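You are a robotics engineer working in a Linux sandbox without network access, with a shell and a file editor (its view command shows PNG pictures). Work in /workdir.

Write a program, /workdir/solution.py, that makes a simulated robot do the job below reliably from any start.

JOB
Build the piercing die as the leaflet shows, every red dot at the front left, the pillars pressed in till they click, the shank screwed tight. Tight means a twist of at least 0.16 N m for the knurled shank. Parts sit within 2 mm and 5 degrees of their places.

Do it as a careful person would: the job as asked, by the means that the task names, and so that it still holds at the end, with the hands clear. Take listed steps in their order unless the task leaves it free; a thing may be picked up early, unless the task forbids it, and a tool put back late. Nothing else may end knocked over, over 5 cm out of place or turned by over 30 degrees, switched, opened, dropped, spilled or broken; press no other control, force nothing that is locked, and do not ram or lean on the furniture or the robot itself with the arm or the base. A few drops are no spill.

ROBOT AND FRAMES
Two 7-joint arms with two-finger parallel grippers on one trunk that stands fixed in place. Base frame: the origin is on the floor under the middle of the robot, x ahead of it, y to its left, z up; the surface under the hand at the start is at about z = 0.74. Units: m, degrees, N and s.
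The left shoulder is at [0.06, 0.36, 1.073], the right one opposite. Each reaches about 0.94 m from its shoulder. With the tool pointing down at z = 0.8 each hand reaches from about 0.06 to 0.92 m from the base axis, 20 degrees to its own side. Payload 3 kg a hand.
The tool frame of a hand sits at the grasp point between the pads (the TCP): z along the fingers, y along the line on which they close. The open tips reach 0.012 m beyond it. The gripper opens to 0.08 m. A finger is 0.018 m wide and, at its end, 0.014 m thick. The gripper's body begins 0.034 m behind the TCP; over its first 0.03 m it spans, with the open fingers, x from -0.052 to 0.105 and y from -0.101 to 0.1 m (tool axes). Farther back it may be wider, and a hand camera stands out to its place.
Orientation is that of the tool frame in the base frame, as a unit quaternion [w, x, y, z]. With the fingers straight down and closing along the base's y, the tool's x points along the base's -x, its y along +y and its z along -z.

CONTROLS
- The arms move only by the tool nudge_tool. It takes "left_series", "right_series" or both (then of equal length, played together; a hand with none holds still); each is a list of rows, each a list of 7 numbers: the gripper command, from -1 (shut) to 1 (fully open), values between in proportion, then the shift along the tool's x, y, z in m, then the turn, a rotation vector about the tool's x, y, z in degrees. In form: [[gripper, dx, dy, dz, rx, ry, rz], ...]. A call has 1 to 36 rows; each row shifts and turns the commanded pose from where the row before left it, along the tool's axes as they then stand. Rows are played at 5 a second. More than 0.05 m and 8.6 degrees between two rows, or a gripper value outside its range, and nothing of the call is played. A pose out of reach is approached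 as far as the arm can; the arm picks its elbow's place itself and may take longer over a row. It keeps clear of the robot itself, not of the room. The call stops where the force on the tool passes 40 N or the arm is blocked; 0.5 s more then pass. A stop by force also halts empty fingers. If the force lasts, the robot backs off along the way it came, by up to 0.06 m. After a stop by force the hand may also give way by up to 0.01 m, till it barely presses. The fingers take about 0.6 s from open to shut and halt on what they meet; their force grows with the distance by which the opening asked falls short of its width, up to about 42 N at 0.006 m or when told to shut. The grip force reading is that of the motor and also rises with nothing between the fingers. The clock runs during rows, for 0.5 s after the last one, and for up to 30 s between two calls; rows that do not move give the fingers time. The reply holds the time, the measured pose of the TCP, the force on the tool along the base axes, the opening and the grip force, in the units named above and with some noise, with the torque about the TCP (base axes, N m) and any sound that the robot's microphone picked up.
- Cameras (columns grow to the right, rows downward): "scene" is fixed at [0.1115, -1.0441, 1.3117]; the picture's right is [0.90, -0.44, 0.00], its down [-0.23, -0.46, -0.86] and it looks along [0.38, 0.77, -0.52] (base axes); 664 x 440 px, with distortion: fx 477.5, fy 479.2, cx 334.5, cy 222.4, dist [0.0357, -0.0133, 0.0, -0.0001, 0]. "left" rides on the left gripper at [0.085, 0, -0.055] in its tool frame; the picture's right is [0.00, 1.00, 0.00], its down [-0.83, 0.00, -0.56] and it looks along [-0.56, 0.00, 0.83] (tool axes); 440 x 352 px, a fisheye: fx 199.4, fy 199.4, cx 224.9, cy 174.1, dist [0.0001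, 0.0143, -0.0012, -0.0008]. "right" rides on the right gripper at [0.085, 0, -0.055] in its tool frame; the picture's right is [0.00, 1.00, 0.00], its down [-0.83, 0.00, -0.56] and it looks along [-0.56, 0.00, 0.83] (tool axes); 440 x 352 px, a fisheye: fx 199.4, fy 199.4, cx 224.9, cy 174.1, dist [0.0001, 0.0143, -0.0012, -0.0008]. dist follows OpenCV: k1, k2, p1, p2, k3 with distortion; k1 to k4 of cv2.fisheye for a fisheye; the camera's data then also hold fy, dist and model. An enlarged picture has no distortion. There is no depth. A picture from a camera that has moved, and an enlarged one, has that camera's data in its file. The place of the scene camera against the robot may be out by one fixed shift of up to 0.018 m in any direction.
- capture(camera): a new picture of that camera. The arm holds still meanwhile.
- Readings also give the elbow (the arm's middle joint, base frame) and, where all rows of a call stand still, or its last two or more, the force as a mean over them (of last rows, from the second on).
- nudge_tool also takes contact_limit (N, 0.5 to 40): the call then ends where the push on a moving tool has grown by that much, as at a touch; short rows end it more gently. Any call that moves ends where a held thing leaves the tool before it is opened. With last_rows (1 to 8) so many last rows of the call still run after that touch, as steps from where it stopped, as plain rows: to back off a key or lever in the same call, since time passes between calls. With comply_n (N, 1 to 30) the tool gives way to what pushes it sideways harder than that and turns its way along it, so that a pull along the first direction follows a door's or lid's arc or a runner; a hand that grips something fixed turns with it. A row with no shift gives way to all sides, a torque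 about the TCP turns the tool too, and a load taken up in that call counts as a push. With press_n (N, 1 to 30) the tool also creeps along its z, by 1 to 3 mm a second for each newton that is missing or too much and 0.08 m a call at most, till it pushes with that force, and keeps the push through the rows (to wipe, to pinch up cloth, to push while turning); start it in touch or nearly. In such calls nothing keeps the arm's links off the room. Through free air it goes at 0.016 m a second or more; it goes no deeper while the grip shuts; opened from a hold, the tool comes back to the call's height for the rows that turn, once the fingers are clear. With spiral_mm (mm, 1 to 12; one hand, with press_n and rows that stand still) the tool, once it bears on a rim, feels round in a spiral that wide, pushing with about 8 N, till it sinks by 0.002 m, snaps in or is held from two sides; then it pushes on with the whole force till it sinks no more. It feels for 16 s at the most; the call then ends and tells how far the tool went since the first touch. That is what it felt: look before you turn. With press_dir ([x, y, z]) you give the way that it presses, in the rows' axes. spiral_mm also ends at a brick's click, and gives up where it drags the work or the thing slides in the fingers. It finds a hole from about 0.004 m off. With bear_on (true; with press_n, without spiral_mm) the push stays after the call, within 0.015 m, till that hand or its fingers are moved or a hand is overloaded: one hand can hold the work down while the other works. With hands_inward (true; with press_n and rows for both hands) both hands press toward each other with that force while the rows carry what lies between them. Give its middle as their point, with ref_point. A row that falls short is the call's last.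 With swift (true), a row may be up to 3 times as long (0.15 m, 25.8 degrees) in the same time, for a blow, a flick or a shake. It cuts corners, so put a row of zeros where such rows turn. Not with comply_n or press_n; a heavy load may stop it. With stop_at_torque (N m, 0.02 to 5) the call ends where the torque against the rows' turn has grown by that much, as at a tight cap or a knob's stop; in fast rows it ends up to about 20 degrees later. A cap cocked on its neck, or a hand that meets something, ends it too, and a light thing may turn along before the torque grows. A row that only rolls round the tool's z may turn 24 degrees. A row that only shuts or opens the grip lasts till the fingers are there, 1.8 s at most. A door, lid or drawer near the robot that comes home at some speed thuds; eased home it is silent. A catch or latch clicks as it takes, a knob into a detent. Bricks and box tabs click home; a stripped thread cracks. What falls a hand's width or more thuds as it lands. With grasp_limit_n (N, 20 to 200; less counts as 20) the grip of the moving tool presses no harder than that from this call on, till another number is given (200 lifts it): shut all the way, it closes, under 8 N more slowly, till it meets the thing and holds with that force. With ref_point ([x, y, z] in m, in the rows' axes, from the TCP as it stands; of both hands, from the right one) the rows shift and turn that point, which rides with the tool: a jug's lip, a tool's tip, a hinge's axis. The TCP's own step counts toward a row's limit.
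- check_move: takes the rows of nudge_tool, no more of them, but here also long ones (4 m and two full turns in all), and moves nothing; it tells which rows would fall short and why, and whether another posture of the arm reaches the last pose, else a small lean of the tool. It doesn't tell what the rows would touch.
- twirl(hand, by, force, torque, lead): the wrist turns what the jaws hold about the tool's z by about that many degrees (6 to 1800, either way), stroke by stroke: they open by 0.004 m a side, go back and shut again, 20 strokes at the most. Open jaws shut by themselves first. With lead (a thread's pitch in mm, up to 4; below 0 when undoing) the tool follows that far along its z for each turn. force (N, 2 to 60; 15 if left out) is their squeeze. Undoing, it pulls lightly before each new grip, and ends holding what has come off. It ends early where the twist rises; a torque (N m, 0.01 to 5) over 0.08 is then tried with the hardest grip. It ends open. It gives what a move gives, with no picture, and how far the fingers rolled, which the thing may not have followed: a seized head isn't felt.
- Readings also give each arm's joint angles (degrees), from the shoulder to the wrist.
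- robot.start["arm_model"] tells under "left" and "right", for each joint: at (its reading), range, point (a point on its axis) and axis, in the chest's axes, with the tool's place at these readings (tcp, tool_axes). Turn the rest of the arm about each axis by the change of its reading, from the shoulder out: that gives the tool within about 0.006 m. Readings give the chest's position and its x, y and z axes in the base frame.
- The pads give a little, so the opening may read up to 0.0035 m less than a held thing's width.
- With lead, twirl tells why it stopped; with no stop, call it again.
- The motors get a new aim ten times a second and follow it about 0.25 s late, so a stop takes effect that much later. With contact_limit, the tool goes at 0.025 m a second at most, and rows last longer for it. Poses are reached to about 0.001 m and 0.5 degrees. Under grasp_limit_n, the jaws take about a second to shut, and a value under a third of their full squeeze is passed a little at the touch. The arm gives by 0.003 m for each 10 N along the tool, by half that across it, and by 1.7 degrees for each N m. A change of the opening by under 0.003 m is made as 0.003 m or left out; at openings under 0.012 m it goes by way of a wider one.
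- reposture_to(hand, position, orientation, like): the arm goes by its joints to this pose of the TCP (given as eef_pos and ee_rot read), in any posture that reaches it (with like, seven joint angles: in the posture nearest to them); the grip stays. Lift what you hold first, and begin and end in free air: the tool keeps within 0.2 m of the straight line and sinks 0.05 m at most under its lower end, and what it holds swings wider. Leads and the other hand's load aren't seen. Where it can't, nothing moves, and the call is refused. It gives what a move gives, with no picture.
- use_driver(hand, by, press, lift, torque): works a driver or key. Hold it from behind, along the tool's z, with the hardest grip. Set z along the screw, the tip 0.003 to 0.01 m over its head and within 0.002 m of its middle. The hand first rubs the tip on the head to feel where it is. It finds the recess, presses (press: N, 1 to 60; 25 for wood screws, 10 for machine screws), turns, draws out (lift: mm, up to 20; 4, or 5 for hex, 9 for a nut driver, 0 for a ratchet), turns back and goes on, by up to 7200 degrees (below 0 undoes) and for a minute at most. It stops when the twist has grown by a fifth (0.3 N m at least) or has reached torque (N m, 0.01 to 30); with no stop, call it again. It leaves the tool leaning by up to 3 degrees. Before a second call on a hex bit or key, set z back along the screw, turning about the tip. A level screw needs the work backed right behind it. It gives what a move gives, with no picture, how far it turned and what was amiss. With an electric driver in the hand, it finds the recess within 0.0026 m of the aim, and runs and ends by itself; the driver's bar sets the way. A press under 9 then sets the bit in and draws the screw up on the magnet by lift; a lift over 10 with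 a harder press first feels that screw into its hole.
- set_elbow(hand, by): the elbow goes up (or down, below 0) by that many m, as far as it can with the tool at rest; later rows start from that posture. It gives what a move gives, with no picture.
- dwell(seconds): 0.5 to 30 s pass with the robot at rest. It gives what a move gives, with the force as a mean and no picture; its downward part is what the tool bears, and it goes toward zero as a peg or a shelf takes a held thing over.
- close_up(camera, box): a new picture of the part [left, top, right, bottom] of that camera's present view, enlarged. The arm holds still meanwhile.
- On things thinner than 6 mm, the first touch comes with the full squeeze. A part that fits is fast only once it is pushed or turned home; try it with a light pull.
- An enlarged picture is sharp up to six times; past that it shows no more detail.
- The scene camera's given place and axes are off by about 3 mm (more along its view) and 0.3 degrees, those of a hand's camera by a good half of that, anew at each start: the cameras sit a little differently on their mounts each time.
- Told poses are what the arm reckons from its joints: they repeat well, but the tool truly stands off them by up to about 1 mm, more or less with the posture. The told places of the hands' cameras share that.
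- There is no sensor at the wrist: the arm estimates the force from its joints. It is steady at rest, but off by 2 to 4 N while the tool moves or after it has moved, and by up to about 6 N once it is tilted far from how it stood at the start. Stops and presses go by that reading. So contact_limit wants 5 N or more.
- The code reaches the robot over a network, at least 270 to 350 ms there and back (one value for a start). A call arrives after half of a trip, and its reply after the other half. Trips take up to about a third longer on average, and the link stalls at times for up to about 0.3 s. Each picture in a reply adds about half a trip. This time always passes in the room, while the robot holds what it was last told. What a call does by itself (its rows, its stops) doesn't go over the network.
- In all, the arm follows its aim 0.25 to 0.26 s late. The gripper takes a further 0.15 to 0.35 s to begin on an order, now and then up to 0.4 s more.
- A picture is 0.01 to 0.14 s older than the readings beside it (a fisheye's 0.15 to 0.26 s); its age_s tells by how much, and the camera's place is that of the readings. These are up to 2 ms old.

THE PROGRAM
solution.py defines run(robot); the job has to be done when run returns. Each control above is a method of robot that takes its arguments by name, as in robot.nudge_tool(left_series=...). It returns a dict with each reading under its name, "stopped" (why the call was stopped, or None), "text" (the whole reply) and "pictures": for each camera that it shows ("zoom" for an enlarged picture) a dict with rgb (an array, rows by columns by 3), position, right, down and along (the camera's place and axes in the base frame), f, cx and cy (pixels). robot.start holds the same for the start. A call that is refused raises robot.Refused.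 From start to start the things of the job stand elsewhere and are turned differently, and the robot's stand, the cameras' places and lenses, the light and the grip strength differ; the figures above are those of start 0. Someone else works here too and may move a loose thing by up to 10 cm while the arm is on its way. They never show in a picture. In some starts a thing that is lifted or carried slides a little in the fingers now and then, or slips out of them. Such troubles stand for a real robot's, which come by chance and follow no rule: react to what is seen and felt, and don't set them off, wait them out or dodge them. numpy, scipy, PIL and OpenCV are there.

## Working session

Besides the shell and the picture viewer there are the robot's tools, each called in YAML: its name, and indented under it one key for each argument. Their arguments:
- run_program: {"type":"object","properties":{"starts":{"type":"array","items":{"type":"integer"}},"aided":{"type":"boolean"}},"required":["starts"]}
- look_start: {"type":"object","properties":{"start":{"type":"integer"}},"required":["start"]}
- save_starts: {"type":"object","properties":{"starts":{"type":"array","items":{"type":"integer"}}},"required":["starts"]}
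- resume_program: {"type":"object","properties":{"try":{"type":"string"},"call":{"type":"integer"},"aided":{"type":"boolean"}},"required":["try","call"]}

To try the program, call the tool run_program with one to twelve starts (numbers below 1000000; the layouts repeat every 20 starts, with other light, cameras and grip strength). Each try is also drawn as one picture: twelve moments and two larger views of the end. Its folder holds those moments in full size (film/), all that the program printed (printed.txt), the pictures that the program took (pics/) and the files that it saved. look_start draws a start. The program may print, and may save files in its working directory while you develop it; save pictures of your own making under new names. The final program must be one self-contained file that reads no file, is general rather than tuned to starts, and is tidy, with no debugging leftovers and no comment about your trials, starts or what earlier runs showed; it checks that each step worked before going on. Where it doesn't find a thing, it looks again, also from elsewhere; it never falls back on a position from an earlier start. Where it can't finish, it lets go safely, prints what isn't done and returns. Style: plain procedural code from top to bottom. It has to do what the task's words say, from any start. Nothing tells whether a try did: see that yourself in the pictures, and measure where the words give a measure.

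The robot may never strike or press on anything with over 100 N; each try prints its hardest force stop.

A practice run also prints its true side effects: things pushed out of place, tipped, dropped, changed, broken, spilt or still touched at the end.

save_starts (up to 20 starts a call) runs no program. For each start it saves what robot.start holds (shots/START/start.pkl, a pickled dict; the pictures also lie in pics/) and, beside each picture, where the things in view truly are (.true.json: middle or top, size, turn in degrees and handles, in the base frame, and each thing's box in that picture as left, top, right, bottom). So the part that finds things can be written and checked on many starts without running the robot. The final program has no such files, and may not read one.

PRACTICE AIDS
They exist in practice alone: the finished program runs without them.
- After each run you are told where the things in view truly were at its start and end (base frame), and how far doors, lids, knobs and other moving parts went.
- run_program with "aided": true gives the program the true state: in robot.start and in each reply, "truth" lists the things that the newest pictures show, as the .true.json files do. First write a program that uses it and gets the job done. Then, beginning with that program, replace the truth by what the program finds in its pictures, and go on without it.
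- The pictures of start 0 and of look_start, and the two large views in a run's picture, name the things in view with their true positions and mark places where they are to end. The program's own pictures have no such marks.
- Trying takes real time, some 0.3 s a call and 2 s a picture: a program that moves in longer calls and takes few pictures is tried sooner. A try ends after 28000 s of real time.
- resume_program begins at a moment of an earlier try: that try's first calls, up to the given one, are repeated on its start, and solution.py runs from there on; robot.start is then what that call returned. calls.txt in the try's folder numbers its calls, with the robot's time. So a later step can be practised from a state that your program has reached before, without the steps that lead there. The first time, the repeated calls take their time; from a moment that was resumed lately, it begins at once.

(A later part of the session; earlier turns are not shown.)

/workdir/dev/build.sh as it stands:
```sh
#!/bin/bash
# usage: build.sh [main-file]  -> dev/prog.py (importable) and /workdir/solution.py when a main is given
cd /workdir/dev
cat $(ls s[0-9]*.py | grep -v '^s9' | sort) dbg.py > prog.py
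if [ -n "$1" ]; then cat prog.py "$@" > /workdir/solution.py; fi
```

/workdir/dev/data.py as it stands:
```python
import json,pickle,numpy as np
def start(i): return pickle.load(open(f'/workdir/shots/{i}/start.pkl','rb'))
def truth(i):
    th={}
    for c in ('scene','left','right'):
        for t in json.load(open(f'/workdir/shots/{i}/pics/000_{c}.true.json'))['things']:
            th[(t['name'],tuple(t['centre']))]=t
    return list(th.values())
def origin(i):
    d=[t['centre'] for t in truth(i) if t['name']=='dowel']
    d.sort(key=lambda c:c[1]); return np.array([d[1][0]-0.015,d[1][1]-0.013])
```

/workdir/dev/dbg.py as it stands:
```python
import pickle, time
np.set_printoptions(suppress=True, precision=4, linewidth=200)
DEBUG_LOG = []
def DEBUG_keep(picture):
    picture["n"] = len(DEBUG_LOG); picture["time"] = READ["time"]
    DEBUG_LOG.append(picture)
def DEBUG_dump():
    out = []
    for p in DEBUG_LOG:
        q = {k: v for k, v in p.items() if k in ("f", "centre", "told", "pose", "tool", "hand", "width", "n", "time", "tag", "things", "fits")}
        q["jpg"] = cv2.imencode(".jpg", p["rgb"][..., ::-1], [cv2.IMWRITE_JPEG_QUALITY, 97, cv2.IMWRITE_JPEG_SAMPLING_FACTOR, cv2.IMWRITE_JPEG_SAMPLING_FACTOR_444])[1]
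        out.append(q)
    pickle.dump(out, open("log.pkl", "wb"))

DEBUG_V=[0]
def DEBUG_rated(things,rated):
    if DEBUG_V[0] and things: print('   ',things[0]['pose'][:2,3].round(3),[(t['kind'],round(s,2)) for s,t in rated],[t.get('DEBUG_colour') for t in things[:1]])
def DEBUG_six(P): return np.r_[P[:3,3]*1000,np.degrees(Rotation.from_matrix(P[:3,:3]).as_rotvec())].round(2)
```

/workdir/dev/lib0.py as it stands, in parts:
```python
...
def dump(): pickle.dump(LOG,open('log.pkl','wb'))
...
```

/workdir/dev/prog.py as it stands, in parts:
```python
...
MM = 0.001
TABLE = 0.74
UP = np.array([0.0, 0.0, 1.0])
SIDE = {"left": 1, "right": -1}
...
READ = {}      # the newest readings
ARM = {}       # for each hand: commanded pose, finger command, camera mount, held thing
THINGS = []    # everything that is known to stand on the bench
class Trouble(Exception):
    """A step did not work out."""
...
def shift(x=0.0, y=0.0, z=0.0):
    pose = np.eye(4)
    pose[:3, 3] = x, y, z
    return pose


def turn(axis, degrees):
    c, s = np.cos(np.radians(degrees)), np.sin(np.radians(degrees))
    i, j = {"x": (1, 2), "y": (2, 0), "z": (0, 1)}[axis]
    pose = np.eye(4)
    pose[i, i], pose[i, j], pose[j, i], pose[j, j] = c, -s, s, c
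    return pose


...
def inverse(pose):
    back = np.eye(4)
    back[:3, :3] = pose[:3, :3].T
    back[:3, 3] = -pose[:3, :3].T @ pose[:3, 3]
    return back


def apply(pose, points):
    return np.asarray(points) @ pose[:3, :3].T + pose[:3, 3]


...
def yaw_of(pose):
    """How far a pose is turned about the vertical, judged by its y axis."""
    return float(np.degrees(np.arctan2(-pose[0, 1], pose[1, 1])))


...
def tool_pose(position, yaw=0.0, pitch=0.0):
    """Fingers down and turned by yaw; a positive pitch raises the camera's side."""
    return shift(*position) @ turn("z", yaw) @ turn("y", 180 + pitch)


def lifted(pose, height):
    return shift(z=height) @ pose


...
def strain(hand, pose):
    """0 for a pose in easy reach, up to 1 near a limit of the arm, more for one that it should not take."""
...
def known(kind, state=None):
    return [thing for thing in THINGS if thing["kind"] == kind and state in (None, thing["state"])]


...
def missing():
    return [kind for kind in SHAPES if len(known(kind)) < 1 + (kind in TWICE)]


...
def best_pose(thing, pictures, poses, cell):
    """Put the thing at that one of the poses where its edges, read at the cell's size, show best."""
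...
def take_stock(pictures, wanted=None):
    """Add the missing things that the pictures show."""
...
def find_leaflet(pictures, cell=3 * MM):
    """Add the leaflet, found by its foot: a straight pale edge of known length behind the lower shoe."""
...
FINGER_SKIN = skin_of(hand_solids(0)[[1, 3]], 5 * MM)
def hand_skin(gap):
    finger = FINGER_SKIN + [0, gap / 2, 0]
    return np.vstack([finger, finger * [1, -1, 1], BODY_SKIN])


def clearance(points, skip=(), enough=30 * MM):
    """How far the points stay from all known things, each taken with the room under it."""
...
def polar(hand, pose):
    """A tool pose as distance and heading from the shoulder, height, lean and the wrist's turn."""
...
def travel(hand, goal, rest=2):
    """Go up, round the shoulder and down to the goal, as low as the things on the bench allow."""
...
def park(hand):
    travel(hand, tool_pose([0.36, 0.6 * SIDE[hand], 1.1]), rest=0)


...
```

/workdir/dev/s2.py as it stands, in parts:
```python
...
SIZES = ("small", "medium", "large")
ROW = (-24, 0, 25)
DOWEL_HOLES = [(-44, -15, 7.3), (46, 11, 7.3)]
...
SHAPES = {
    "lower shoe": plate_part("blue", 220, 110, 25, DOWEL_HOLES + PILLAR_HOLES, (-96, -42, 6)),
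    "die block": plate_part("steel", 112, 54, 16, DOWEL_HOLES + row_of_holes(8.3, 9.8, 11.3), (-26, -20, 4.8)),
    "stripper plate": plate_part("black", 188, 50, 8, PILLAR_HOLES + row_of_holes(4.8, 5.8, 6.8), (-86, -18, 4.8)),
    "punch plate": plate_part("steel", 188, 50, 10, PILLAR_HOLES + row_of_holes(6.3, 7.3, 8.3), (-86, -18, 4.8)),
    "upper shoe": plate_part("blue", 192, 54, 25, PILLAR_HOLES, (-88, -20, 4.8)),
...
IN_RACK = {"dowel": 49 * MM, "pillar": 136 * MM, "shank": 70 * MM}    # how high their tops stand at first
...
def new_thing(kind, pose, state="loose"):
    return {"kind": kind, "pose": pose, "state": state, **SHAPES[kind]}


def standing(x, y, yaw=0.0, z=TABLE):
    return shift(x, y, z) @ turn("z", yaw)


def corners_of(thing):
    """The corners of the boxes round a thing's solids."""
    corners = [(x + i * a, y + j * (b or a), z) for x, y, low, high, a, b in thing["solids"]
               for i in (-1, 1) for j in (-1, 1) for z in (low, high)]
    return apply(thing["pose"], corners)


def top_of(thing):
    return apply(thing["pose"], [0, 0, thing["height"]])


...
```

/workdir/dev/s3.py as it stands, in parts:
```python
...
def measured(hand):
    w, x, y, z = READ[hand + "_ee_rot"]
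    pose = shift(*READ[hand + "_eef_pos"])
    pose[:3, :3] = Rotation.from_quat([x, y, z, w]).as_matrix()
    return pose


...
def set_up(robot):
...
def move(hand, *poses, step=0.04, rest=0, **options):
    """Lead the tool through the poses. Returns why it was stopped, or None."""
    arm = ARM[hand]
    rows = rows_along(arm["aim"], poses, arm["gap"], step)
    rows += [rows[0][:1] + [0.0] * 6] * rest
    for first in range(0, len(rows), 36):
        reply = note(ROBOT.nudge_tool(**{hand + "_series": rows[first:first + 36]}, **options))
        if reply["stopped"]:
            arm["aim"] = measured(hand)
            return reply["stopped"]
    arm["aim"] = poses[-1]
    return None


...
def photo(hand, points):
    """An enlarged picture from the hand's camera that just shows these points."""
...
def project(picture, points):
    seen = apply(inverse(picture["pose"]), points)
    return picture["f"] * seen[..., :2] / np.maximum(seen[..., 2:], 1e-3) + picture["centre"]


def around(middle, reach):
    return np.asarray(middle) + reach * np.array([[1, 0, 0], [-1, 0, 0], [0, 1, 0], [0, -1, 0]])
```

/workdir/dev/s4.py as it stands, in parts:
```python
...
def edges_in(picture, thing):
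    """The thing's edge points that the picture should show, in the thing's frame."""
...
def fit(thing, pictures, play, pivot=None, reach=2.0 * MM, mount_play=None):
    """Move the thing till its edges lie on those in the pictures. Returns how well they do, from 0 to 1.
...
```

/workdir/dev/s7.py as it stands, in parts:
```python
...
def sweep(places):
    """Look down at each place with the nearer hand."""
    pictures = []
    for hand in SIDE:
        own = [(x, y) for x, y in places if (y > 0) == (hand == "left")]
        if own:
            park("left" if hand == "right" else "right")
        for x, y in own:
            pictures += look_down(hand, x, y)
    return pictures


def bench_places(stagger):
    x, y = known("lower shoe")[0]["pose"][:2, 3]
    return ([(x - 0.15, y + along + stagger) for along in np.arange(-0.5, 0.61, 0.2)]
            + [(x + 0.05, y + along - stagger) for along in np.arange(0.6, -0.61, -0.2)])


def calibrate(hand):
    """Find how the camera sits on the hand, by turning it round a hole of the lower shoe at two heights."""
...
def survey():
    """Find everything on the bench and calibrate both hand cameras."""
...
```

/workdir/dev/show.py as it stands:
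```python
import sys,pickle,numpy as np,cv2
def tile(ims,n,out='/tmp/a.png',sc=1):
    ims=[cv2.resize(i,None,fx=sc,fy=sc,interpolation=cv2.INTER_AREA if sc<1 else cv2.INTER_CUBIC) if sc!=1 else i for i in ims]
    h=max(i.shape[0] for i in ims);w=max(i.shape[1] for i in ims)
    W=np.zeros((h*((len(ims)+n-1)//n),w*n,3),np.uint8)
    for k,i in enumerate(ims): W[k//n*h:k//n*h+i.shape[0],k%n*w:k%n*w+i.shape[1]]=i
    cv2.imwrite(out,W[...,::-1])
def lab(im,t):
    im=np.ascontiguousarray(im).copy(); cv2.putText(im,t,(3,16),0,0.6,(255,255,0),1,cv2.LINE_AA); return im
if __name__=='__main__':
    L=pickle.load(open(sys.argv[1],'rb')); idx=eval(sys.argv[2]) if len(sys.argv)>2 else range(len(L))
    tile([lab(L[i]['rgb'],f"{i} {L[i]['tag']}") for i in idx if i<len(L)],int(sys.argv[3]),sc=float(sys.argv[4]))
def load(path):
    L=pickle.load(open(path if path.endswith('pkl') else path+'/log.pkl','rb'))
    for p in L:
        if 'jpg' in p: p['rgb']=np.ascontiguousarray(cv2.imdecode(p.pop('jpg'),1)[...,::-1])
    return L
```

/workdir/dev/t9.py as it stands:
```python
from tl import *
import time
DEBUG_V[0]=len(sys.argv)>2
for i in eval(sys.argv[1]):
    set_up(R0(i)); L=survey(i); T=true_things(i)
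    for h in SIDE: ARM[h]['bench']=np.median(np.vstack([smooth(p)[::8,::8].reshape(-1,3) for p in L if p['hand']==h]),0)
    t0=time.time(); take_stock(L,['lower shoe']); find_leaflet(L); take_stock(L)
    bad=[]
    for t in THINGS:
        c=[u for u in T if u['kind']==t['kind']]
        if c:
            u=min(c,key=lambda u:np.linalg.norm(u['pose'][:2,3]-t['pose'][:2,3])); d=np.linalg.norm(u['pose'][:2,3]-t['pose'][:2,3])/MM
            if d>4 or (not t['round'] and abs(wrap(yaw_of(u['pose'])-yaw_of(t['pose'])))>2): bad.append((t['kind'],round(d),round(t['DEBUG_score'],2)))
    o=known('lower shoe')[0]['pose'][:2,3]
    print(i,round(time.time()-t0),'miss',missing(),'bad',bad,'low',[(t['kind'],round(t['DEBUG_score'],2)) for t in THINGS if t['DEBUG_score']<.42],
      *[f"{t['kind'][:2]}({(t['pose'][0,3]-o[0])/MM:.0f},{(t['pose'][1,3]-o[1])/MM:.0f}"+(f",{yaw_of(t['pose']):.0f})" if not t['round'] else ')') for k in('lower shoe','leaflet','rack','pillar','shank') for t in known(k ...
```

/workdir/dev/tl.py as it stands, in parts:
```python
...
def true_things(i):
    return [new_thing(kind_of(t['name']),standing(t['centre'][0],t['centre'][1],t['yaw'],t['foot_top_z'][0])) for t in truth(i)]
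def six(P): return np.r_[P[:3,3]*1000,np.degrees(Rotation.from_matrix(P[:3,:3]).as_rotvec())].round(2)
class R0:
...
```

```bash
cd /workdir/dev
python3 - <<'EOF'
s=open('s3.py').read()
s=s.replace('''    arm["aim"] = poses[-1]
    return None
''','''    if np.linalg.norm(measured(hand)[:3, 3] - poses[-1][:3, 3]) > 8 * MM:
        arm["aim"] = measured(hand)
        return "it fell short"
    arm["aim"] = poses[-1]
    return None


def set_gap(hand, gap, **options):
    ARM[hand]["gap"] = min(gap, 0.08)
    return move(hand, ARM[hand]["aim"], rest=2, **options)


def carry_along(hand):
    if ARM[hand]["held"]:
        ARM[hand]["held"]["pose"] = measured(hand) @ ARM[hand]["grip"]
''')
s=s.replace('''        if reply["stopped"]:
''','''        carry_along(hand)
        DEBUG_reply(hand, reply, poses[-1], options)  # DEBUG
        if reply["stopped"]:
''')
open('s3.py','w').write(s)
s=open('s7.py').read()
s=s.replace('''    for hand in SIDE:
        calibrate(hand)
    return pictures
''','''    for hand in SIDE:
        calibrate(hand)
    for picture in pictures:
        picture["pose"] = picture["told"] @ ARM[picture["hand"]]["mount"]
    THINGS[:] = known("lower shoe") + known("leaflet")
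    take_stock(pictures)
    for stagger in (0.1, 0.05):
        if missing():
            pictures += sweep(bench_places(stagger))
            if not known("leaflet"):
                find_leaflet(pictures)
            take_stock(pictures)
    for rack in known("rack"):
        rack["state"] = "fixed"
    print("stock", missing(), [(t["kind"], t["pose"][:2, 3].round(3).tolist(), round(t["DEBUG_score"], 2)) for t in THINGS])  # DEBUG
''')
open('s7.py','w').write(s)
EOF
cat > s8.py <<'EOF'
# ---------------------------------------------------------------- choosing a grip

# For each part: how far down from its top the fingers may take it, and how far above its seat they may let go.
HOLDS = {"dowel": ((11, 8), 5), "button": ((8, 11), 7), "pillar": ((22,), 0), "collar": ((10, 16), 65),
         "spring": ((12, 18), 40), "punch": ((8,), 8), "shank": ((20,), 0), "block": ((13,), 2),
         "plate": ((6.5,), 2), "shoe": ((20,), 2)}


def last_word(thing):
    return thing["kind"].split()[-1]


def grips_for(thing):
    """Tool poses in the thing's frame, each with its cost, cheapest first."""
    found = []
    heavy = {"shoe": 3.0, "block": 1.0}.get(last_word(thing), 0.5)
    offsets = (0,) if thing["round"] else (0, -11, 11, -22, 22, -33, 33)
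    for rank, depth in enumerate(HOLDS[last_word(thing)][0]):
        for pitch in (0,) if thing["kind"] == "shank" else (0, 8, -8, 16, -16, 24, -24, 32, -32, 40, -40):
            tips = (12 * np.cos(np.radians(pitch)) + 9 * abs(np.sin(np.radians(pitch)))) * MM
            if thing["round"]:
                tips = min(12 / np.cos(np.radians(pitch)), 8 / (abs(np.sin(np.radians(pitch))) + 1e-9)) * MM
            for offset in offsets:
                for yaw in (0,) if thing["round"] else (0, 180):
                    pose = tool_pose([offset * MM, 0, thing["height"] - depth * MM + tips], yaw, pitch)
                    found.append((rank + (abs(pitch) / 12) ** 1.5 + 0.1 * (pitch < 0) + heavy * (offset / 14) ** 2, pose))
    return sorted(found, key=lambda entry: entry[0])


def spins_of(thing, pose):
    """The poses in which the thing is the same as in this one."""
    return [pose @ turn("z", yaw) for yaw in range(0, 360, 15)] if thing["round"] else [pose]


def reach_cost(hand, pose, rise):
    worst = strain(hand, pose)
    worst = max([worst] + [strain(hand, lifted(pose, share * rise)) for share in (0.5, 1) if worst < 0.9])
    return 3 * worst ** 2 if worst < 0.9 else np.inf


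def tight_cost(room, least):
    return np.inf if room < least else 4 * (1 - min(room / (14 * MM), 1)) ** 2


def cheapest(hand, options, rise, limit):
    """Of options (cost, tool pose, ...), the cheapest once the arm's reach is counted in."""
    best = (limit,)
    for cost, pose, *rest in sorted(options, key=lambda entry: entry[0]):
        if cost < best[0]:
            cost += reach_cost(hand, pose, rise)
            best = min(best, (cost, pose, *rest), key=lambda entry: entry[0])
    return best if len(best) > 1 else None


def ways_to_take(hand, thing, grip):
    options = []
    for frame in spins_of(thing, thing["pose"]):
        pose = frame @ grip
        for spare, cost in ((9 * MM, 0), (5.5 * MM, 1)):
            points = apply(pose, hand_skin(thing["width"] + 2 * spare))
            if points[:, 2].min() > TABLE + 0.5 * MM and clearance(points, [t for t in THINGS if t is not thing]) > 3 * MM:
                cost += tight_cost(clearance(points, [thing]), 2.5 * MM) + 0.002 * abs(polar(hand, pose)[5])
                options.append((cost, pose, spare))
    return options


def ways_to_seat(hand, thing, grip, seat):
    options = []
    for frame in spins_of(thing, seat):
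        points = apply(frame @ grip, hand_skin(thing["width"] + 8 * MM))
        for fall in (0, 2, 4, 6, 8, 12, 16, 20, 25, 30, 35, 40, 45, 50, 55, 60, 65):
            if fall > HOLDS[last_word(thing)][1]:
                break
            room = clearance(points + fall * MM * UP, [thing])
            if room > 1.5 * MM:
                room = clearance(points + (fall + 12) * MM * UP, [thing])
                cost = tight_cost(room, 5 * MM) + 0.25 * np.sqrt(fall) + 0.002 * abs(polar(hand, frame @ grip)[5])
                options.append((cost, frame @ grip, fall * MM))
                break
    return options


def plan_for(thing, seat, rise, hands=SIDE):
    """The best way to take the thing and put it at the seat, or None."""
    best = {"cost": 30.0}
    for cost, grip in grips_for(thing):
        for hand in hands:
            own = cost + (hand == "left")
            if own >= best["cost"]:
                continue
            taking = cheapest(hand, ways_to_take(hand, thing, grip), 0.09, best["cost"] - own)
            seating = taking and cheapest(hand, ways_to_seat(hand, thing, grip, seat), rise, best["cost"] - own - taking[0])
            if seating:
                best = {"cost": own + taking[0] + seating[0], "hand": hand, "thing": thing, "grip": grip,
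                        "take": taking[1], "spare": taking[2], "seat": seating[1], "fall": seating[2]}
    return best if "hand" in best else None


EOF
cat > s8b.py <<'EOF'
# ---------------------------------------------------------------- taking and seating

def snapshot(hand, thing, margin=6 * MM):
    corners = corners_of(thing)
    return photo(hand, np.vstack([around(corner, margin) for corner in corners]))


def grid_poses(pose, reach, step):
    steps = np.arange(-round(reach / step), round(reach / step) + 1) * step
    return np.array([shift(x, y) @ pose for x in steps for y in steps])


def locate(thing, pictures, reach):
    """Fit a standing thing to the pictures, looking this far round. Returns how well it fits."""
    best_pose(thing, pictures[-1:], grid_poses(thing["pose"], reach, reach / 10), reach / 8)
    return fit(thing, pictures, [2, 2, 0.6, 0, 0, 0 if thing["round"] else 2], reach=1.0 * MM)


def take(plan):
    """Grip the thing as planned and lift it."""
    hand, thing = plan["hand"], plan["thing"]
    arm = ARM[hand]
    park("left" if hand == "right" else "right")
    offset = inverse(thing["pose"]) @ plan["take"]
    depth = top_of(thing)[2] - apply(plan["take"], hand_skin(0.04)[:2 * len(FINGER_SKIN)])[:, 2].min()
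    arm["gap"] = min(thing["width"] + 2 * plan["spare"], 0.08)
    travel(hand, lifted(plan["take"], depth + 0.06))
    pictures = [snapshot(hand, thing, 14 * MM)]
    before = thing["pose"].copy()  # DEBUG
    score = locate(thing, pictures, 8 * MM)
    print("  hover", round(score, 2), DEBUG_six(thing["pose"]) - DEBUG_six(before))  # DEBUG
    DEBUG_mark("hover " + thing["kind"], thing)  # DEBUG
    if score < 0.25:
        raise Trouble(f"the {thing['kind']} is not where it was")
    move(hand, lifted(thing["pose"] @ offset, depth + 8 * MM), rest=2)
    pictures.append(snapshot(hand, thing))
    score = locate(thing, pictures, 3 * MM)
    print("  near", round(score, 2), DEBUG_six(thing["pose"]) - DEBUG_six(before))  # DEBUG
    DEBUG_mark("near", thing)  # DEBUG
    if move(hand, thing["pose"] @ offset, step=0.005, contact_limit=8):
        raise Trouble(f"the fingers met something beside the {thing['kind']}")
    set_gap(hand, 0.0)
    arm["gap"] = 0.0
    if abs(READ[hand + "_width"] - thing["width"] + 1.5 * MM) > 3.5 * MM:
        raise Trouble(f"the fingers did not close on the {thing['kind']}")
    thing["pose"] = thing["pose"] @ (offset @ inverse(plan["grip"]))
    arm["held"], arm["grip"], thing["state"] = thing, inverse(measured(hand)) @ thing["pose"], "held"
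    arm["grip"][1, 3] = 0.0
    print("  grip", DEBUG_six(arm["grip"] @ plan["grip"]), READ[hand + "_width"])  # DEBUG
    check_hold(hand)
    move(hand, lifted(arm["aim"], 0.035), step=0.01, rest=1)
    check_hold(hand)


def check_hold(hand):
    """See how the thing sits between the fingers."""
    arm = ARM[hand]
    thing = arm["held"]
    picture = snapshot(hand, thing)
    thing["pose"] = picture["tool"] @ arm["grip"]
    score = fit(thing, [picture], [1, 0.5, 1, 0.5, 2, 0.5], pivot=picture["tool"], reach=1.5 * MM)
    print("  hold", round(score, 2), DEBUG_six(inverse(picture["tool"]) @ thing["pose"] @ inverse(arm["grip"])), READ[hand + "_width"])  # DEBUG
    DEBUG_mark("hold", thing)  # DEBUG
    carry_along(hand)


def seat_of(step):
    """Where the step's part belongs, from where its guides are."""
    kind, x, y, z, _ = step
    shoe = known("lower shoe")[0]["pose"]
    seat = shoe @ shift(x * MM, y * MM, z * MM)
    return seat


def put(plan, step):
    hand, thing = plan["hand"], plan["thing"]
    arm = ARM[hand]
    shoe = known("lower shoe")[0]
    spin = inverse(seat_of(step)) @ plan["seat"] @ inverse(plan["grip"])
    entry = (step[4] - step[3]) * MM
    travel(hand, lifted(seat_of(step) @ spin @ inverse(arm["grip"]), entry + 20 * MM))
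    check_hold(hand)
    picture = photo(hand, around(lifted(seat_of(step), entry)[:3, 3], 0.06))
    before = shoe["pose"].copy()
    score = fit(shoe, [picture], [1, 1, 1, 0, 0, 0.2], reach=1.0 * MM)
    print("  shoe", round(score, 2), DEBUG_six(shoe["pose"]) - DEBUG_six(before))  # DEBUG
    DEBUG_mark("shoe", shoe)  # DEBUG
    shoe["pose"] = before
    goal = seat_of(step) @ spin @ inverse(arm["grip"])
    move(hand, lifted(goal, entry + 3 * MM), step=0.01)
    stopped = move(hand, lifted(goal, plan["fall"] - 12 * MM * (plan["fall"] == 0 and "button" not in thing["kind"])), step=0.004, contact_limit=10)
    print("  in", stopped, DEBUG_six(inverse(shoe["pose"]) @ thing["pose"])[:3], step)  # DEBUG
    check_hold(hand)
    if thing["kind"] == "pillar":
        for force in (15, 30):
            move(hand, arm["aim"], rest=10, press_n=force)
            arm["aim"] = measured(hand)
            print("  press", force, DEBUG_six(inverse(shoe["pose"]) @ thing["pose"])[:3], READ["text"][:150])  # DEBUG
        check_hold(hand)
    set_gap(hand, thing["width"] + 8 * MM)
    arm["held"], thing["state"], thing["pose"] = None, "fitted", seat_of(step) @ spin
    move(hand, lifted(arm["aim"], 0.03), step=0.01, rest=1)
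    pictures = [snapshot(hand, thing, 10 * MM)]
    move(hand, lifted(arm["aim"], 0.05), rest=2)
    pictures.append(snapshot(hand, thing, 10 * MM))
    best_pose(thing, pictures, np.array([lifted(thing["pose"], z * MM) for z in np.arange(-25, 25, 0.5)]), 1 * MM)
    score = fit(thing, pictures, [1, 1, 3, 0, 0, 0 if thing["round"] else 1], reach=1.0 * MM)
    print("  after", round(score, 2), DEBUG_six(inverse(shoe["pose"]) @ thing["pose"]))  # DEBUG
    DEBUG_mark("after", thing)  # DEBUG


# For each step of the leaflet: the part, its seat's x, y and z on the lower shoe, and the height at which it enters.
STEPS = ([("dowel", x, y, 12, 25) for x, y, _ in DOWEL_HOLES] + [("die block", 0, 0, 25, 41)]
         + [(size + " button", x, 0, 25, 41) for size, x in zip(SIZES, ROW)]
         + [("pillar", x, 0, 5, 25) for x in (-76, 76)] + [("collar", x, 0, 25, 135) for x in (-76, 76)]
         + [("stripper plate", 0, 0, 55, 135)] + [("spring", x, 0, 63, 135) for x in (-76, 76)]
         + [("punch plate", 0, 0, 95, 135)] + [(size + " punch", x, 0, 59, 105) for size, x in zip(SIZES, ROW)]
         + [("upper shoe", 0, 0, 115, 135), ("shank", 0, 0, 136, 148)])


def do_step(step):
    plans = [plan_for(thing, seat_of(step), (step[4] - step[3] + 30) * MM) for thing in known(step[0], "loose")]
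    plan = min(filter(None, plans), key=lambda plan: plan["cost"], default=None)
    if plan is None:
        raise Trouble(f"there is no way to bring the {step[0]} to its place")
    print(step, DEBUG_plan(plan))  # DEBUG
    take(plan)
    put(plan, step)


EOF
cat >> dbg.py <<'EOF'
DEBUG_CALLS=[]
def DEBUG_reply(hand,r,goal,options):
    err=((measured(hand)-goal)[:3,3]*1000).round(1)
    extra={k:v for k,v in r.items() if 'sound' in k}
    line=f"{r['time']:.1f} {hand} {options} err {err} F {r[hand+'_force']} T {r[hand+'_torque']} w {r[hand+'_width']} {r['stopped']} {extra}"
    DEBUG_CALLS.append(line)
    if r['stopped'] or options or extra: print('     ',line)
def DEBUG_mark(tag,*things):
    p=DEBUG_LOG[-1]; p['tag']=tag
    p['fits']=[project(p,apply(t['pose'],edges_in(p,t)[:,:3])).astype(np.float32) for t in things]
    p['things']=[(t['kind'],t['state'],t['pose'].copy()) for t in THINGS]
def DEBUG_plan(p):
    g=p['grip']; return f"{p['hand']} cost {p['cost']:.1f} grip {(g[:3,3]*1000).round(1)} pitch {np.degrees(np.arcsin(g[2,0])):.0f} yaws {yaw_of(p['take']):.0f} {yaw_of(p['seat']):.0f} spare {p['spare']*1000} fall {p['fall']*1000} t={READ['time']:.0f} pic {len(DEBUG_LOG)}"
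_dump=DEBUG_dump
def DEBUG_dump():
    _dump(); open('moves.txt','w').write('\n'.join(DEBUG_CALLS))
    pickle.dump(dict(things=[(t['kind'],t['state'],t['pose']) for t in THINGS],arm={h:{k:ARM[h].get(k) for k in('mount','bench')} for h in ARM}),open('state.pkl','wb'))
EOF
cat > m_a.py <<'EOF'
def run(robot):
    set_up(robot)
    try:
        survey()
        for step in STEPS[:8]: do_step(step)
    except Trouble as e: print("TROUBLE",e)
    finally:
        DEBUG_dump()
EOF
./build.sh m_a.py; cat > tp.py <<'EOF'
from tl import *
import time
def world(i):
    set_up(R0(i)); T=true_things(i); d=sorted([t['pose'][:3,3] for t in T if t['kind']=='dowel'],key=lambda c:c[1])[1]; x,y=d[0]-.04,d[1]-.253
    LE=[(195,9,15),(195,24,-3),(201,12,-7),(225,21,2),(213,72,-15),(198,105,6),(126,111,8),(171,24,1),(186,66,-3),(180,-111,4),(195,-87,0),(189,120,4),(192,-123,3),(210,57,14),(207,-57,-2),(171,60,9),(177,9,-3),(186,48,4),(204,-9,-1),(195,111,-2)][i]
    T+=[new_thing('lower shoe',standing(x,y,-90),'fixed'),new_thing('leaflet',standing(x+LE[0]*MM,y+LE[1]*MM,LE[2])@turn('y',30),'fixed')]
    T+=[new_thing('rack',standing(x+.04,y+s*.285,90*s),'fixed') for s in(1,-1)]
    T+=[new_thing(k,standing(x+.04,y+dy,0,TABLE+IN_RACK[k]-SHAPES[k]['height'])) for k,dy in(('pillar',.307),('pillar',.363),('shank',-.359))]
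    THINGS[:]=T
if __name__=='__main__':
  for i in eval(sys.argv[1]):
    world(i); t0=time.time()
    for step in STEPS:
        plans=[plan_for(t,seat_of(step),(step[4]-step[3]+30)*MM) for t in known(step[0],'loose')]
        p=min(filter(None,plans),key=lambda p:p['cost'],default=None)
        t=p['thing'] if p else known(step[0],'loose')[0]
        if not p or p['cost']>float(sys.argv[2]): print(i,step[0],t['pose'][:2,3].round(2),DEBUG_plan(p)[:-10] if p else None,flush=True)
        t['pose']=seat_of(step); t['state']='fitted'
    print(i,'time',round(time.time()-t0))
EOF
python3 tp.py "[0]" 0
```

```text
0 dowel [ 0.56 -0.03] right cost 0.8 grip [ 0.  0. 29.] pitch -0 yaws 30 15 spare 9.000000000000002 fall 0.0
0 dowel [0.56 0.01] right cost 1.6 grip [ 0.  0. 29.] pitch -0 yaws -60 15 spare 9.000000000000002 fall 0.0
0 die block [ 0.38 -0.14] right cost 1.0 grip [ 0.   0.  16.1] pitch 8 yaws 16 90 spare 9.000000000000002 fall 0.0
0 small button [ 0.39 -0.34] left cost 2.0 grip [ 0.  0. 30.] pitch -0 yaws -31 -45 spare 9.000000000000002 fall 0.0
0 medium button [ 0.34 -0.35] left cost 1.9 grip [ 0.  0. 30.] pitch -0 yaws -72 -90 spare 9.000000000000002 fall 0.0
0 large button [ 0.32 -0.56] right cost 2.7 grip [ 0.   0.  30.1] pitch 8 yaws -32 90 spare 9.000000000000002 fall 2.0
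0 pillar [0.56 0.12] right cost 0.0 grip [  0.   0. 120.] pitch -0 yaws 45 30 spare 9.000000000000002 fall 0.0
0 pillar [0.56 0.07] right cost 0.0 grip [  0.   0. 120.] pitch -0 yaws 45 -0 spare 9.000000000000002 fall 0.0
0 collar [0.42 0.26] right cost 2.1 grip [ 0.  0. 32.] pitch -0 yaws 60 30 spare 9.000000000000002 fall 50.0
0 collar [ 0.39 -0.06] right cost 2.1 grip [ 0.  0. 32.] pitch -0 yaws 46 -0 spare 9.000000000000002 fall 50.0
0 stripper plate [0.38 0.06] right cost 2.4 grip [22.   0.  13.5] pitch -0 yaws -41 90 spare 9.000000000000002 fall 0.0
0 spring [ 0.63 -0.48] right cost 1.0 grip [ 0.  0. 32.] pitch -0 yaws -7 30 spare 9.000000000000002 fall 8.0
0 spring [ 0.43 -0.68] right cost 1.0 grip [ 0.  0. 32.] pitch -0 yaws -36 -0 spare 9.000000000000002 fall 8.0
0 punch plate [ 0.38 -0.49] None
0 small punch [ 0.6  -0.69] right cost 0.1 grip [ 0.  0. 60.] pitch -0 yaws -27 45 spare 9.000000000000002 fall 0.0
0 medium punch [ 0.52 -0.39] right cost 0.8 grip [ 0.  0. 60.] pitch -0 yaws 90 90 spare 9.000000000000002 fall 0.0
0 large punch [ 0.32 -0.26] left cost 2.2 grip [ 0.   0.  60.1] pitch -8 yaws -70 -90 spare 9.000000000000002 fall 2.0
0 upper shoe [ 0.46 -0.49] right cost 0.4 grip [ 0.  0. 17.] pitch -0 yaws 90 90 spare 9.000000000000002 fall 0.0
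0 shank [ 0.56 -0.6 ] right cost 0.0 grip [ 0.  0. 44.] pitch -0 yaws -30 15 spare 9.000000000000002 fall 0.0
0 time 43
```

run_program:
  starts: [0]

```text
start 0: the program ran to its end; ended at 188 s after 94 calls; force stops 0; side effects: none; picture: runs/010_start0/film.png
truly, at the start (base frame, m): dowel middle [0.565, 0.013, 0.775], turned -90.0 degrees; stop collar middle [0.423, 0.256, 0.755], turned 135.0 degrees; pillar spring middle [0.63, -0.477, 0.756], turned -127.0 degrees; dowel middle [0.565, -0.033, 0.775], turned -90.0 degrees; stop collar middle [0.392, -0.059, 0.755], turned 1.0 degrees; pillar spring middle [0.43, -0.678, 0.756], turned 24.0 degrees; small die button middle [0.387, -0.338, 0.753], turned -46.0 degrees; small punch middle [0.598, -0.692, 0.768], turned -162.0 degrees; medium die button middle [0.342, -0.349, 0.753], turned 123.0 degrees; medium punch middle [0.518, -0.39, 0.768], turned 0.0 degrees; large die button middle [0.321, -0.561, 0.753], turned -2.0 degrees; large punch middle [0.322, -0.263, 0.768], turned -40.0 degrees; die block middle [0.376, -0.145, 0.748], turned -164.0 degrees; stripper plate middle [0.377, 0.058, 0.744], turned 139.0 degrees; punch plate middle [0.385, -0.494, 0.745], turned -85.0 degrees; upper die shoe middle [0.462, -0.488, 0.756], turned -90.0 degrees
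truly, at the end (base frame, m): dowel middle [0.565, 0.013, 0.775], turned -90.0 degrees; stop collar middle [0.423, 0.256, 0.755], turned 135.0 degrees; pillar spring middle [0.63, -0.477, 0.756], turned -127.0 degrees; dowel middle [0.51, -0.196, 0.766], turned -120.0 degrees; stop collar middle [0.392, -0.059, 0.755], turned 1.0 degrees; pillar spring middle [0.43, -0.678, 0.756], turned 24.0 degrees; small die button middle [0.387, -0.338, 0.753], turned -46.0 degrees; small punch middle [0.598, -0.692, 0.768], turned -162.0 degrees; medium die button middle [0.342, -0.349, 0.753], turned 123.0 degrees; medium punch middle [0.518, -0.39, 0.768], turned 0.0 degrees; large die button middle [0.321, -0.561, 0.753], turned -2.0 degrees; large punch middle [0.322, -0.263, 0.768], turned -40.0 degrees; die block middle [0.376, -0.145, 0.748], turned -164.0 degrees; stripper plate middle [0.377, 0.058, 0.744], turned 139.0 degrees; punch plate middle [0.385, -0.494, 0.745], turned -85.0 degrees; upper die shoe middle [0.462, -0.488, 0.756], turned -90.0 degrees
left lean 0 score 0.52 [-0.02  0.    0.12 -0.07  0.07  0.1 ] [ 525.04 -240.47  740.      0.      0.    -89.95]
right lean 0 score 0.51 [1.26 0.44 0.57 0.01 0.19 0.09] [ 525.54 -238.95  740.     -0.     -0.    -90.2 ]
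stock [] [('lower shoe', [0.526, -0.239], 0.65), ('leaflet', [0.72, -0.233], np.float32(0.87)), ('punch plate', [0.386, -0.493], 0.63), ('die block', [0.376, -0.144], 0.57), ('upper shoe', [0.463, -0.486], 0.56), ('stripper plate', [0.376, 0.056], 0.48), ('collar', [0.422, 0.255], 0.62), ('collar', [0.392, -0.057], 0.53), ('spring', [0.631, -0.476], 0.48), ('spring', [0.431, -0.676], 0.47), ('shank', [0.566, -0.597], 0.63), ('pillar', [0.565, 0.122], 0.58), ('pillar', [0.565, 0.066], 0.53), ('dowel', [0.566, -0.031], 0.58), ('dowel', [0.765, -0.328], 0.46), ('rack', [0.566, -0.523], 0.69), ('rack', [0.565, 0.047], 0.64), ('large button', [0.322, -0.559], 0.65), ('medium button', [0.342, -0.347], 0.58), ('small button', [0.387, -0.336], 0.53), ('small punch', [0.599, -0.691], 0.62), ('large punch', [0.322, -0.262], 0.56), ('medium punch', [0.519, -0.388], 0.48)]
('dowel', -44, -15, 12, 25) right cost 0.8 grip [ 0.  0. 29.] pitch -0 yaws 45 15 spare 9.000000000000002 fall 0.0 t=146 pic 40
  hover 0.68 [ 0.04 -0.36  0.2   0.    0.    0.  ]
  near 0.62 [-0.03 -0.46  0.33  0.    0.    0.  ]
      169.7 right {'contact_limit': 8} err [ 1.1  0.2 -0.8] F [0.2, -2.6, 1.1] T [0.17, 0.01, 0.02] w 0.0304 None {}
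  grip [ 0.82 -0.   -0.83 -0.   -0.   -0.24] 0.0104
  hold 0.72 [-0.07  0.31 -0.12 -0.   -0.34  0.  ] 0.0104
  hold 0.67 [-0.12  0.4  -0.1  -0.05 -0.34  0.01] 0.0104
  hold 0.64 [-0.03  0.43 -0.16 -0.12 -0.29  0.01] 0.0104
  shoe 0.63 [-0.84 -0.27  0.16  0.    0.   -0.09]
      181.2 right {'contact_limit': 10} err [ 0.5 -0.4 12.2] F [-1.6, -1.1, 5.0] T [-0.08, -0.07, 0.05] w 0.0104 stopped in row 6 (right hand): the force on the tool changed by as much as was asked; the commanded pose now lies on the row's line, as far along as the tool got {}
  in stopped in row 6 (right hand): the force on the tool changed by as much as was asked; the commanded pose now lies on the row's line, as far along as the tool got [-43.53 -14.54  12.23] ('dowel', -44, -15, 12, 25)
  hold 0.55 [-0.11  0.32 -0.22  0.   -0.46  0.  ] 0.0104
  after 0.71 [-43.52 -15.88  13.78  -0.    -0.   105.  ]
TROUBLE there is no way to bring the dowel to its place
```

```bash
cd /workdir/dev; cat >> tl.py <<'EOF'
def restore(run):
    i=int(run.split('start')[1]); set_up(R0(i%20)); S=pickle.load(open(f'/workdir/runs/{run}/state.pkl','rb'))
    for h in SIDE: ARM[h].update(S['arm'][h])
    THINGS[:]=[new_thing(k,P,s) for k,s,P in S['things']]
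    return load('/workdir/runs/'+run)
def marked(p,sc=1.0,g=.75):
    im=cv2.resize((255*(p['rgb']/255.)**g).astype(np.uint8),None,fx=sc,fy=sc,interpolation=cv2.INTER_CUBIC)
    for f in p.get('fits',[]):
        for u in (f+.5)*sc-.5:
            if abs(u).max()<5000: cv2.circle(im,(int(round(u[0])),int(round(u[1]))),1,(0,255,0),-1)
    return lab(im,f"{p['n']} {p.get('tag','')}")
EOF
cat > t10.py <<'EOF'
from tl import *
L=restore('010_start0')
shoe=known('lower shoe')[0]; P0=shoe['pose'].copy()
for p in L[28:40]:
    shoe['pose']=P0.copy(); p['pose']=p['told']@ARM[p['hand']]['mount']
    s=fit(shoe,[p],[3,3,0,0,0,1],reach=2*MM); a=six(shoe['pose'])-six(P0)
    s2=fit(shoe,[p],[3,3,3,0,0,1],reach=1*MM); print(p['hand'],round(s,2),a[[0,1,5]],round(s2,2),(six(shoe['pose'])-six(P0))[[0,1,2,5]],round(yaw_of(p['tool'])),p['tool'][2,3].round(2),round(p['f']))
THINGS[:]=[t for t in THINGS if t['kind'] not in('dowel',)]
for p in L[:28]: p['pose']=p['told']@ARM[p['hand']]['mount']
DEBUG_V[0]=1; take_stock(L[:28])
tile([marked(p) for p in L[37:39]+L[40:]],5,sc=.85)
EOF
python3 t10.py; cat ../runs/010_start0/moves.txt | cut -c1-90 | tail -22
```

```text
left 0.58 [-0.62 -1.77  0.09] 0.64 [-0.87 -1.61 -0.89  0.13] 152 0.93 1162
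left 0.67 [-0.55 -1.55  0.27] 0.67 [-0.55 -1.57 -0.06  0.28] -94 0.93 1029
left 0.65 [-0.42 -1.47  0.24] 0.66 [-0.33 -1.44 -0.24  0.26] 21 0.93 1100
left 0.61 [-0.66 -1.44  0.19] 0.64 [-0.43 -1.37 -0.3   0.24] 21 0.82 673
left 0.57 [-0.38 -1.44  0.32] 0.59 [-0.39 -1.21  0.41  0.28] -93 0.82 629
left 0.56 [-0.61 -1.22  0.21] 0.58 [-0.75 -1.13 -0.28  0.25] 151 0.82 710
right 0.61 [0.08 0.02 0.04] 0.61 [ 0.1  -0.05 -0.22  0.06] -65 0.93 1134
right 0.57 [-0.11 -0.15 -0.02] 0.63 [ 0.07  0.15 -1.05  0.04] 50 0.93 1323
right 0.62 [-0.07  0.15 -0.01] 0.63 [-0.24  0.2  -0.56 -0.03] 166 0.93 1059
right 0.57 [-0.02  0.01 -0.03] 0.59 [ 0.14 -0.04  0.3   0.01] 166 0.82 645
right 0.63 [-0.11 -0.52  0.01] 0.63 [-0.08 -0.47 -0.08  0.02] 50 0.82 764
right 0.59 [-0.01 -0.02  0.06] 0.59 [-0.03  0.04  0.1   0.05] -65 0.82 686
    [ 0.765 -0.328] [('dowel', 0.45)] [array([ 0.184, -0.115, -0.074], dtype=float32)]
    [ 0.775 -0.364] [] [array([ 0.199, -0.427, -0.069], dtype=float32)]
    [ 0.783 -0.4  ] [('dowel', 0.41)] [array([ 0.181, -0.07 , -0.071], dtype=float32)]
    [ 0.727 -0.149] [] [array([ 0.192, -0.39 , -0.064], dtype=float32)]
    [ 0.321 -0.852] [] [array([ 0.24 , -0.672, -0.147], dtype=float32)]
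    [ 0.713 -0.089] [] [None]
    [ 0.717 -0.15 ] [] [array([ 0.17 , -0.504,  0.018], dtype=float32)]
    [ 0.701 -0.866] [] [array([ 0.187, -1.098, -0.031], dtype=float32)]
    [0.383 0.374] [] [array([ 0.357, -0.934, -0.193], dtype=float32)]
    [ 0.866 -0.106] [] [None]
97.2 left {} err [ 0.2  0.  -0.7] F [-1.6, 1.1, -0.1] T [-0.04, -0.17, 0.17] w 0.08 None {
102.4 left {} err [ 0.5 -0.2 -1.1] F [-1.2, -0.2, -0.6] T [0.06, -0.15, 0.1] w 0.08 None {
107.6 left {} err [ 0.1 -0.1 -0.5] F [-0.6, 1.4, -0.8] T [-0.08, -0.21, 0.04] w 0.08 None 
116.4 left {} err [ 0.2 -0.4 -1.2] F [0.5, -0.4, -3.0] T [0.0, 0.08, 0.12] w 0.08 None {}
122.2 right {} err [-0.1  0.8 -0.6] F [-1.5, -0.7, 0.2] T [-0.06, -0.26, 0.06] w 0.08 None
127.3 right {} err [ 0.   0.5 -0.7] F [-1.2, -0.2, 1.0] T [-0.15, -0.21, 0.01] w 0.08 None
132.5 right {} err [ 0.2  0.6 -0.8] F [-0.4, -1.0, 0.4] T [0.0, -0.12, 0.0] w 0.08 None {}
135.1 right {} err [-0.2  0.3 -0.9] F [0.2, -0.1, 0.8] T [-0.03, -0.1, -0.1] w 0.08 None {
140.3 right {} err [ 0.4  0.3 -0.7] F [-0.3, -1.5, 0.3] T [0.12, -0.25, -0.06] w 0.08 None
145.5 right {} err [ 0.4 -0.2 -0.5] F [-0.7, 0.3, 1.0] T [0.02, -0.1, -0.07] w 0.08 None {
161.0 left {} err [ 0.5 -0.3 -1.3] F [-0.2, 0.6, -2.1] T [-0.06, 0.04, 0.11] w 0.08 None {
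165.3 right {} err [ 0.3 -0.1 -1.2] F [-0.3, -1.7, 0.9] T [0.19, -0.1, -0.04] w 0.0304 Non
167.5 right {} err [ 0.8  0.5 -0.8] F [-0.1, -0.8, 1.3] T [-0.13, -0.18, 0.02] w 0.0304 No
169.7 right {'contact_limit': 8} err [ 1.1  0.2 -0.8] F [0.2, -2.6, 1.1] T [0.17, 0.01, 0.
171.5 right {} err [ 1.   0.2 -0.8] F [0.2, -2.6, 1.0] T [0.18, 0.02, 0.02] w 0.0104 None 
173.8 right {} err [ 0.6  0.2 -0.7] F [-0.4, -0.4, 0.9] T [-0.1, -0.03, -0.08] w 0.0104 No
176.9 right {} err [ 0.9  0.4 -0.7] F [-0.8, -0.8, 0.6] T [0.02, -0.03, 0.01] w 0.0104 Non
179.2 right {} err [ 0.5 -0.  -0.3] F [-0.8, -1.0, 0.8] T [0.0, -0.13, 0.0] w 0.0104 None 
181.2 right {'contact_limit': 10} err [ 0.5 -0.4 12.2] F [-1.6, -1.1, 5.0] T [-0.08, -0.07
183.4 right {} err [0.5 0.9 0.1] F [-0.8, -0.9, 1.2] T [-0.06, -0.23, 0.02] w 0.0208 None 
185.2 right {} err [0.3 0.8 0.1] F [-1.0, 0.6, 1.7] T [-0.03, -0.17, -0.04] w 0.0208 None 
187.4 right {} err [-0.3  0.5 -0.1] F [-0.7, -0.1, 0.9] T [0.0, -0.23, -0.06] w 0.0208 Non
```

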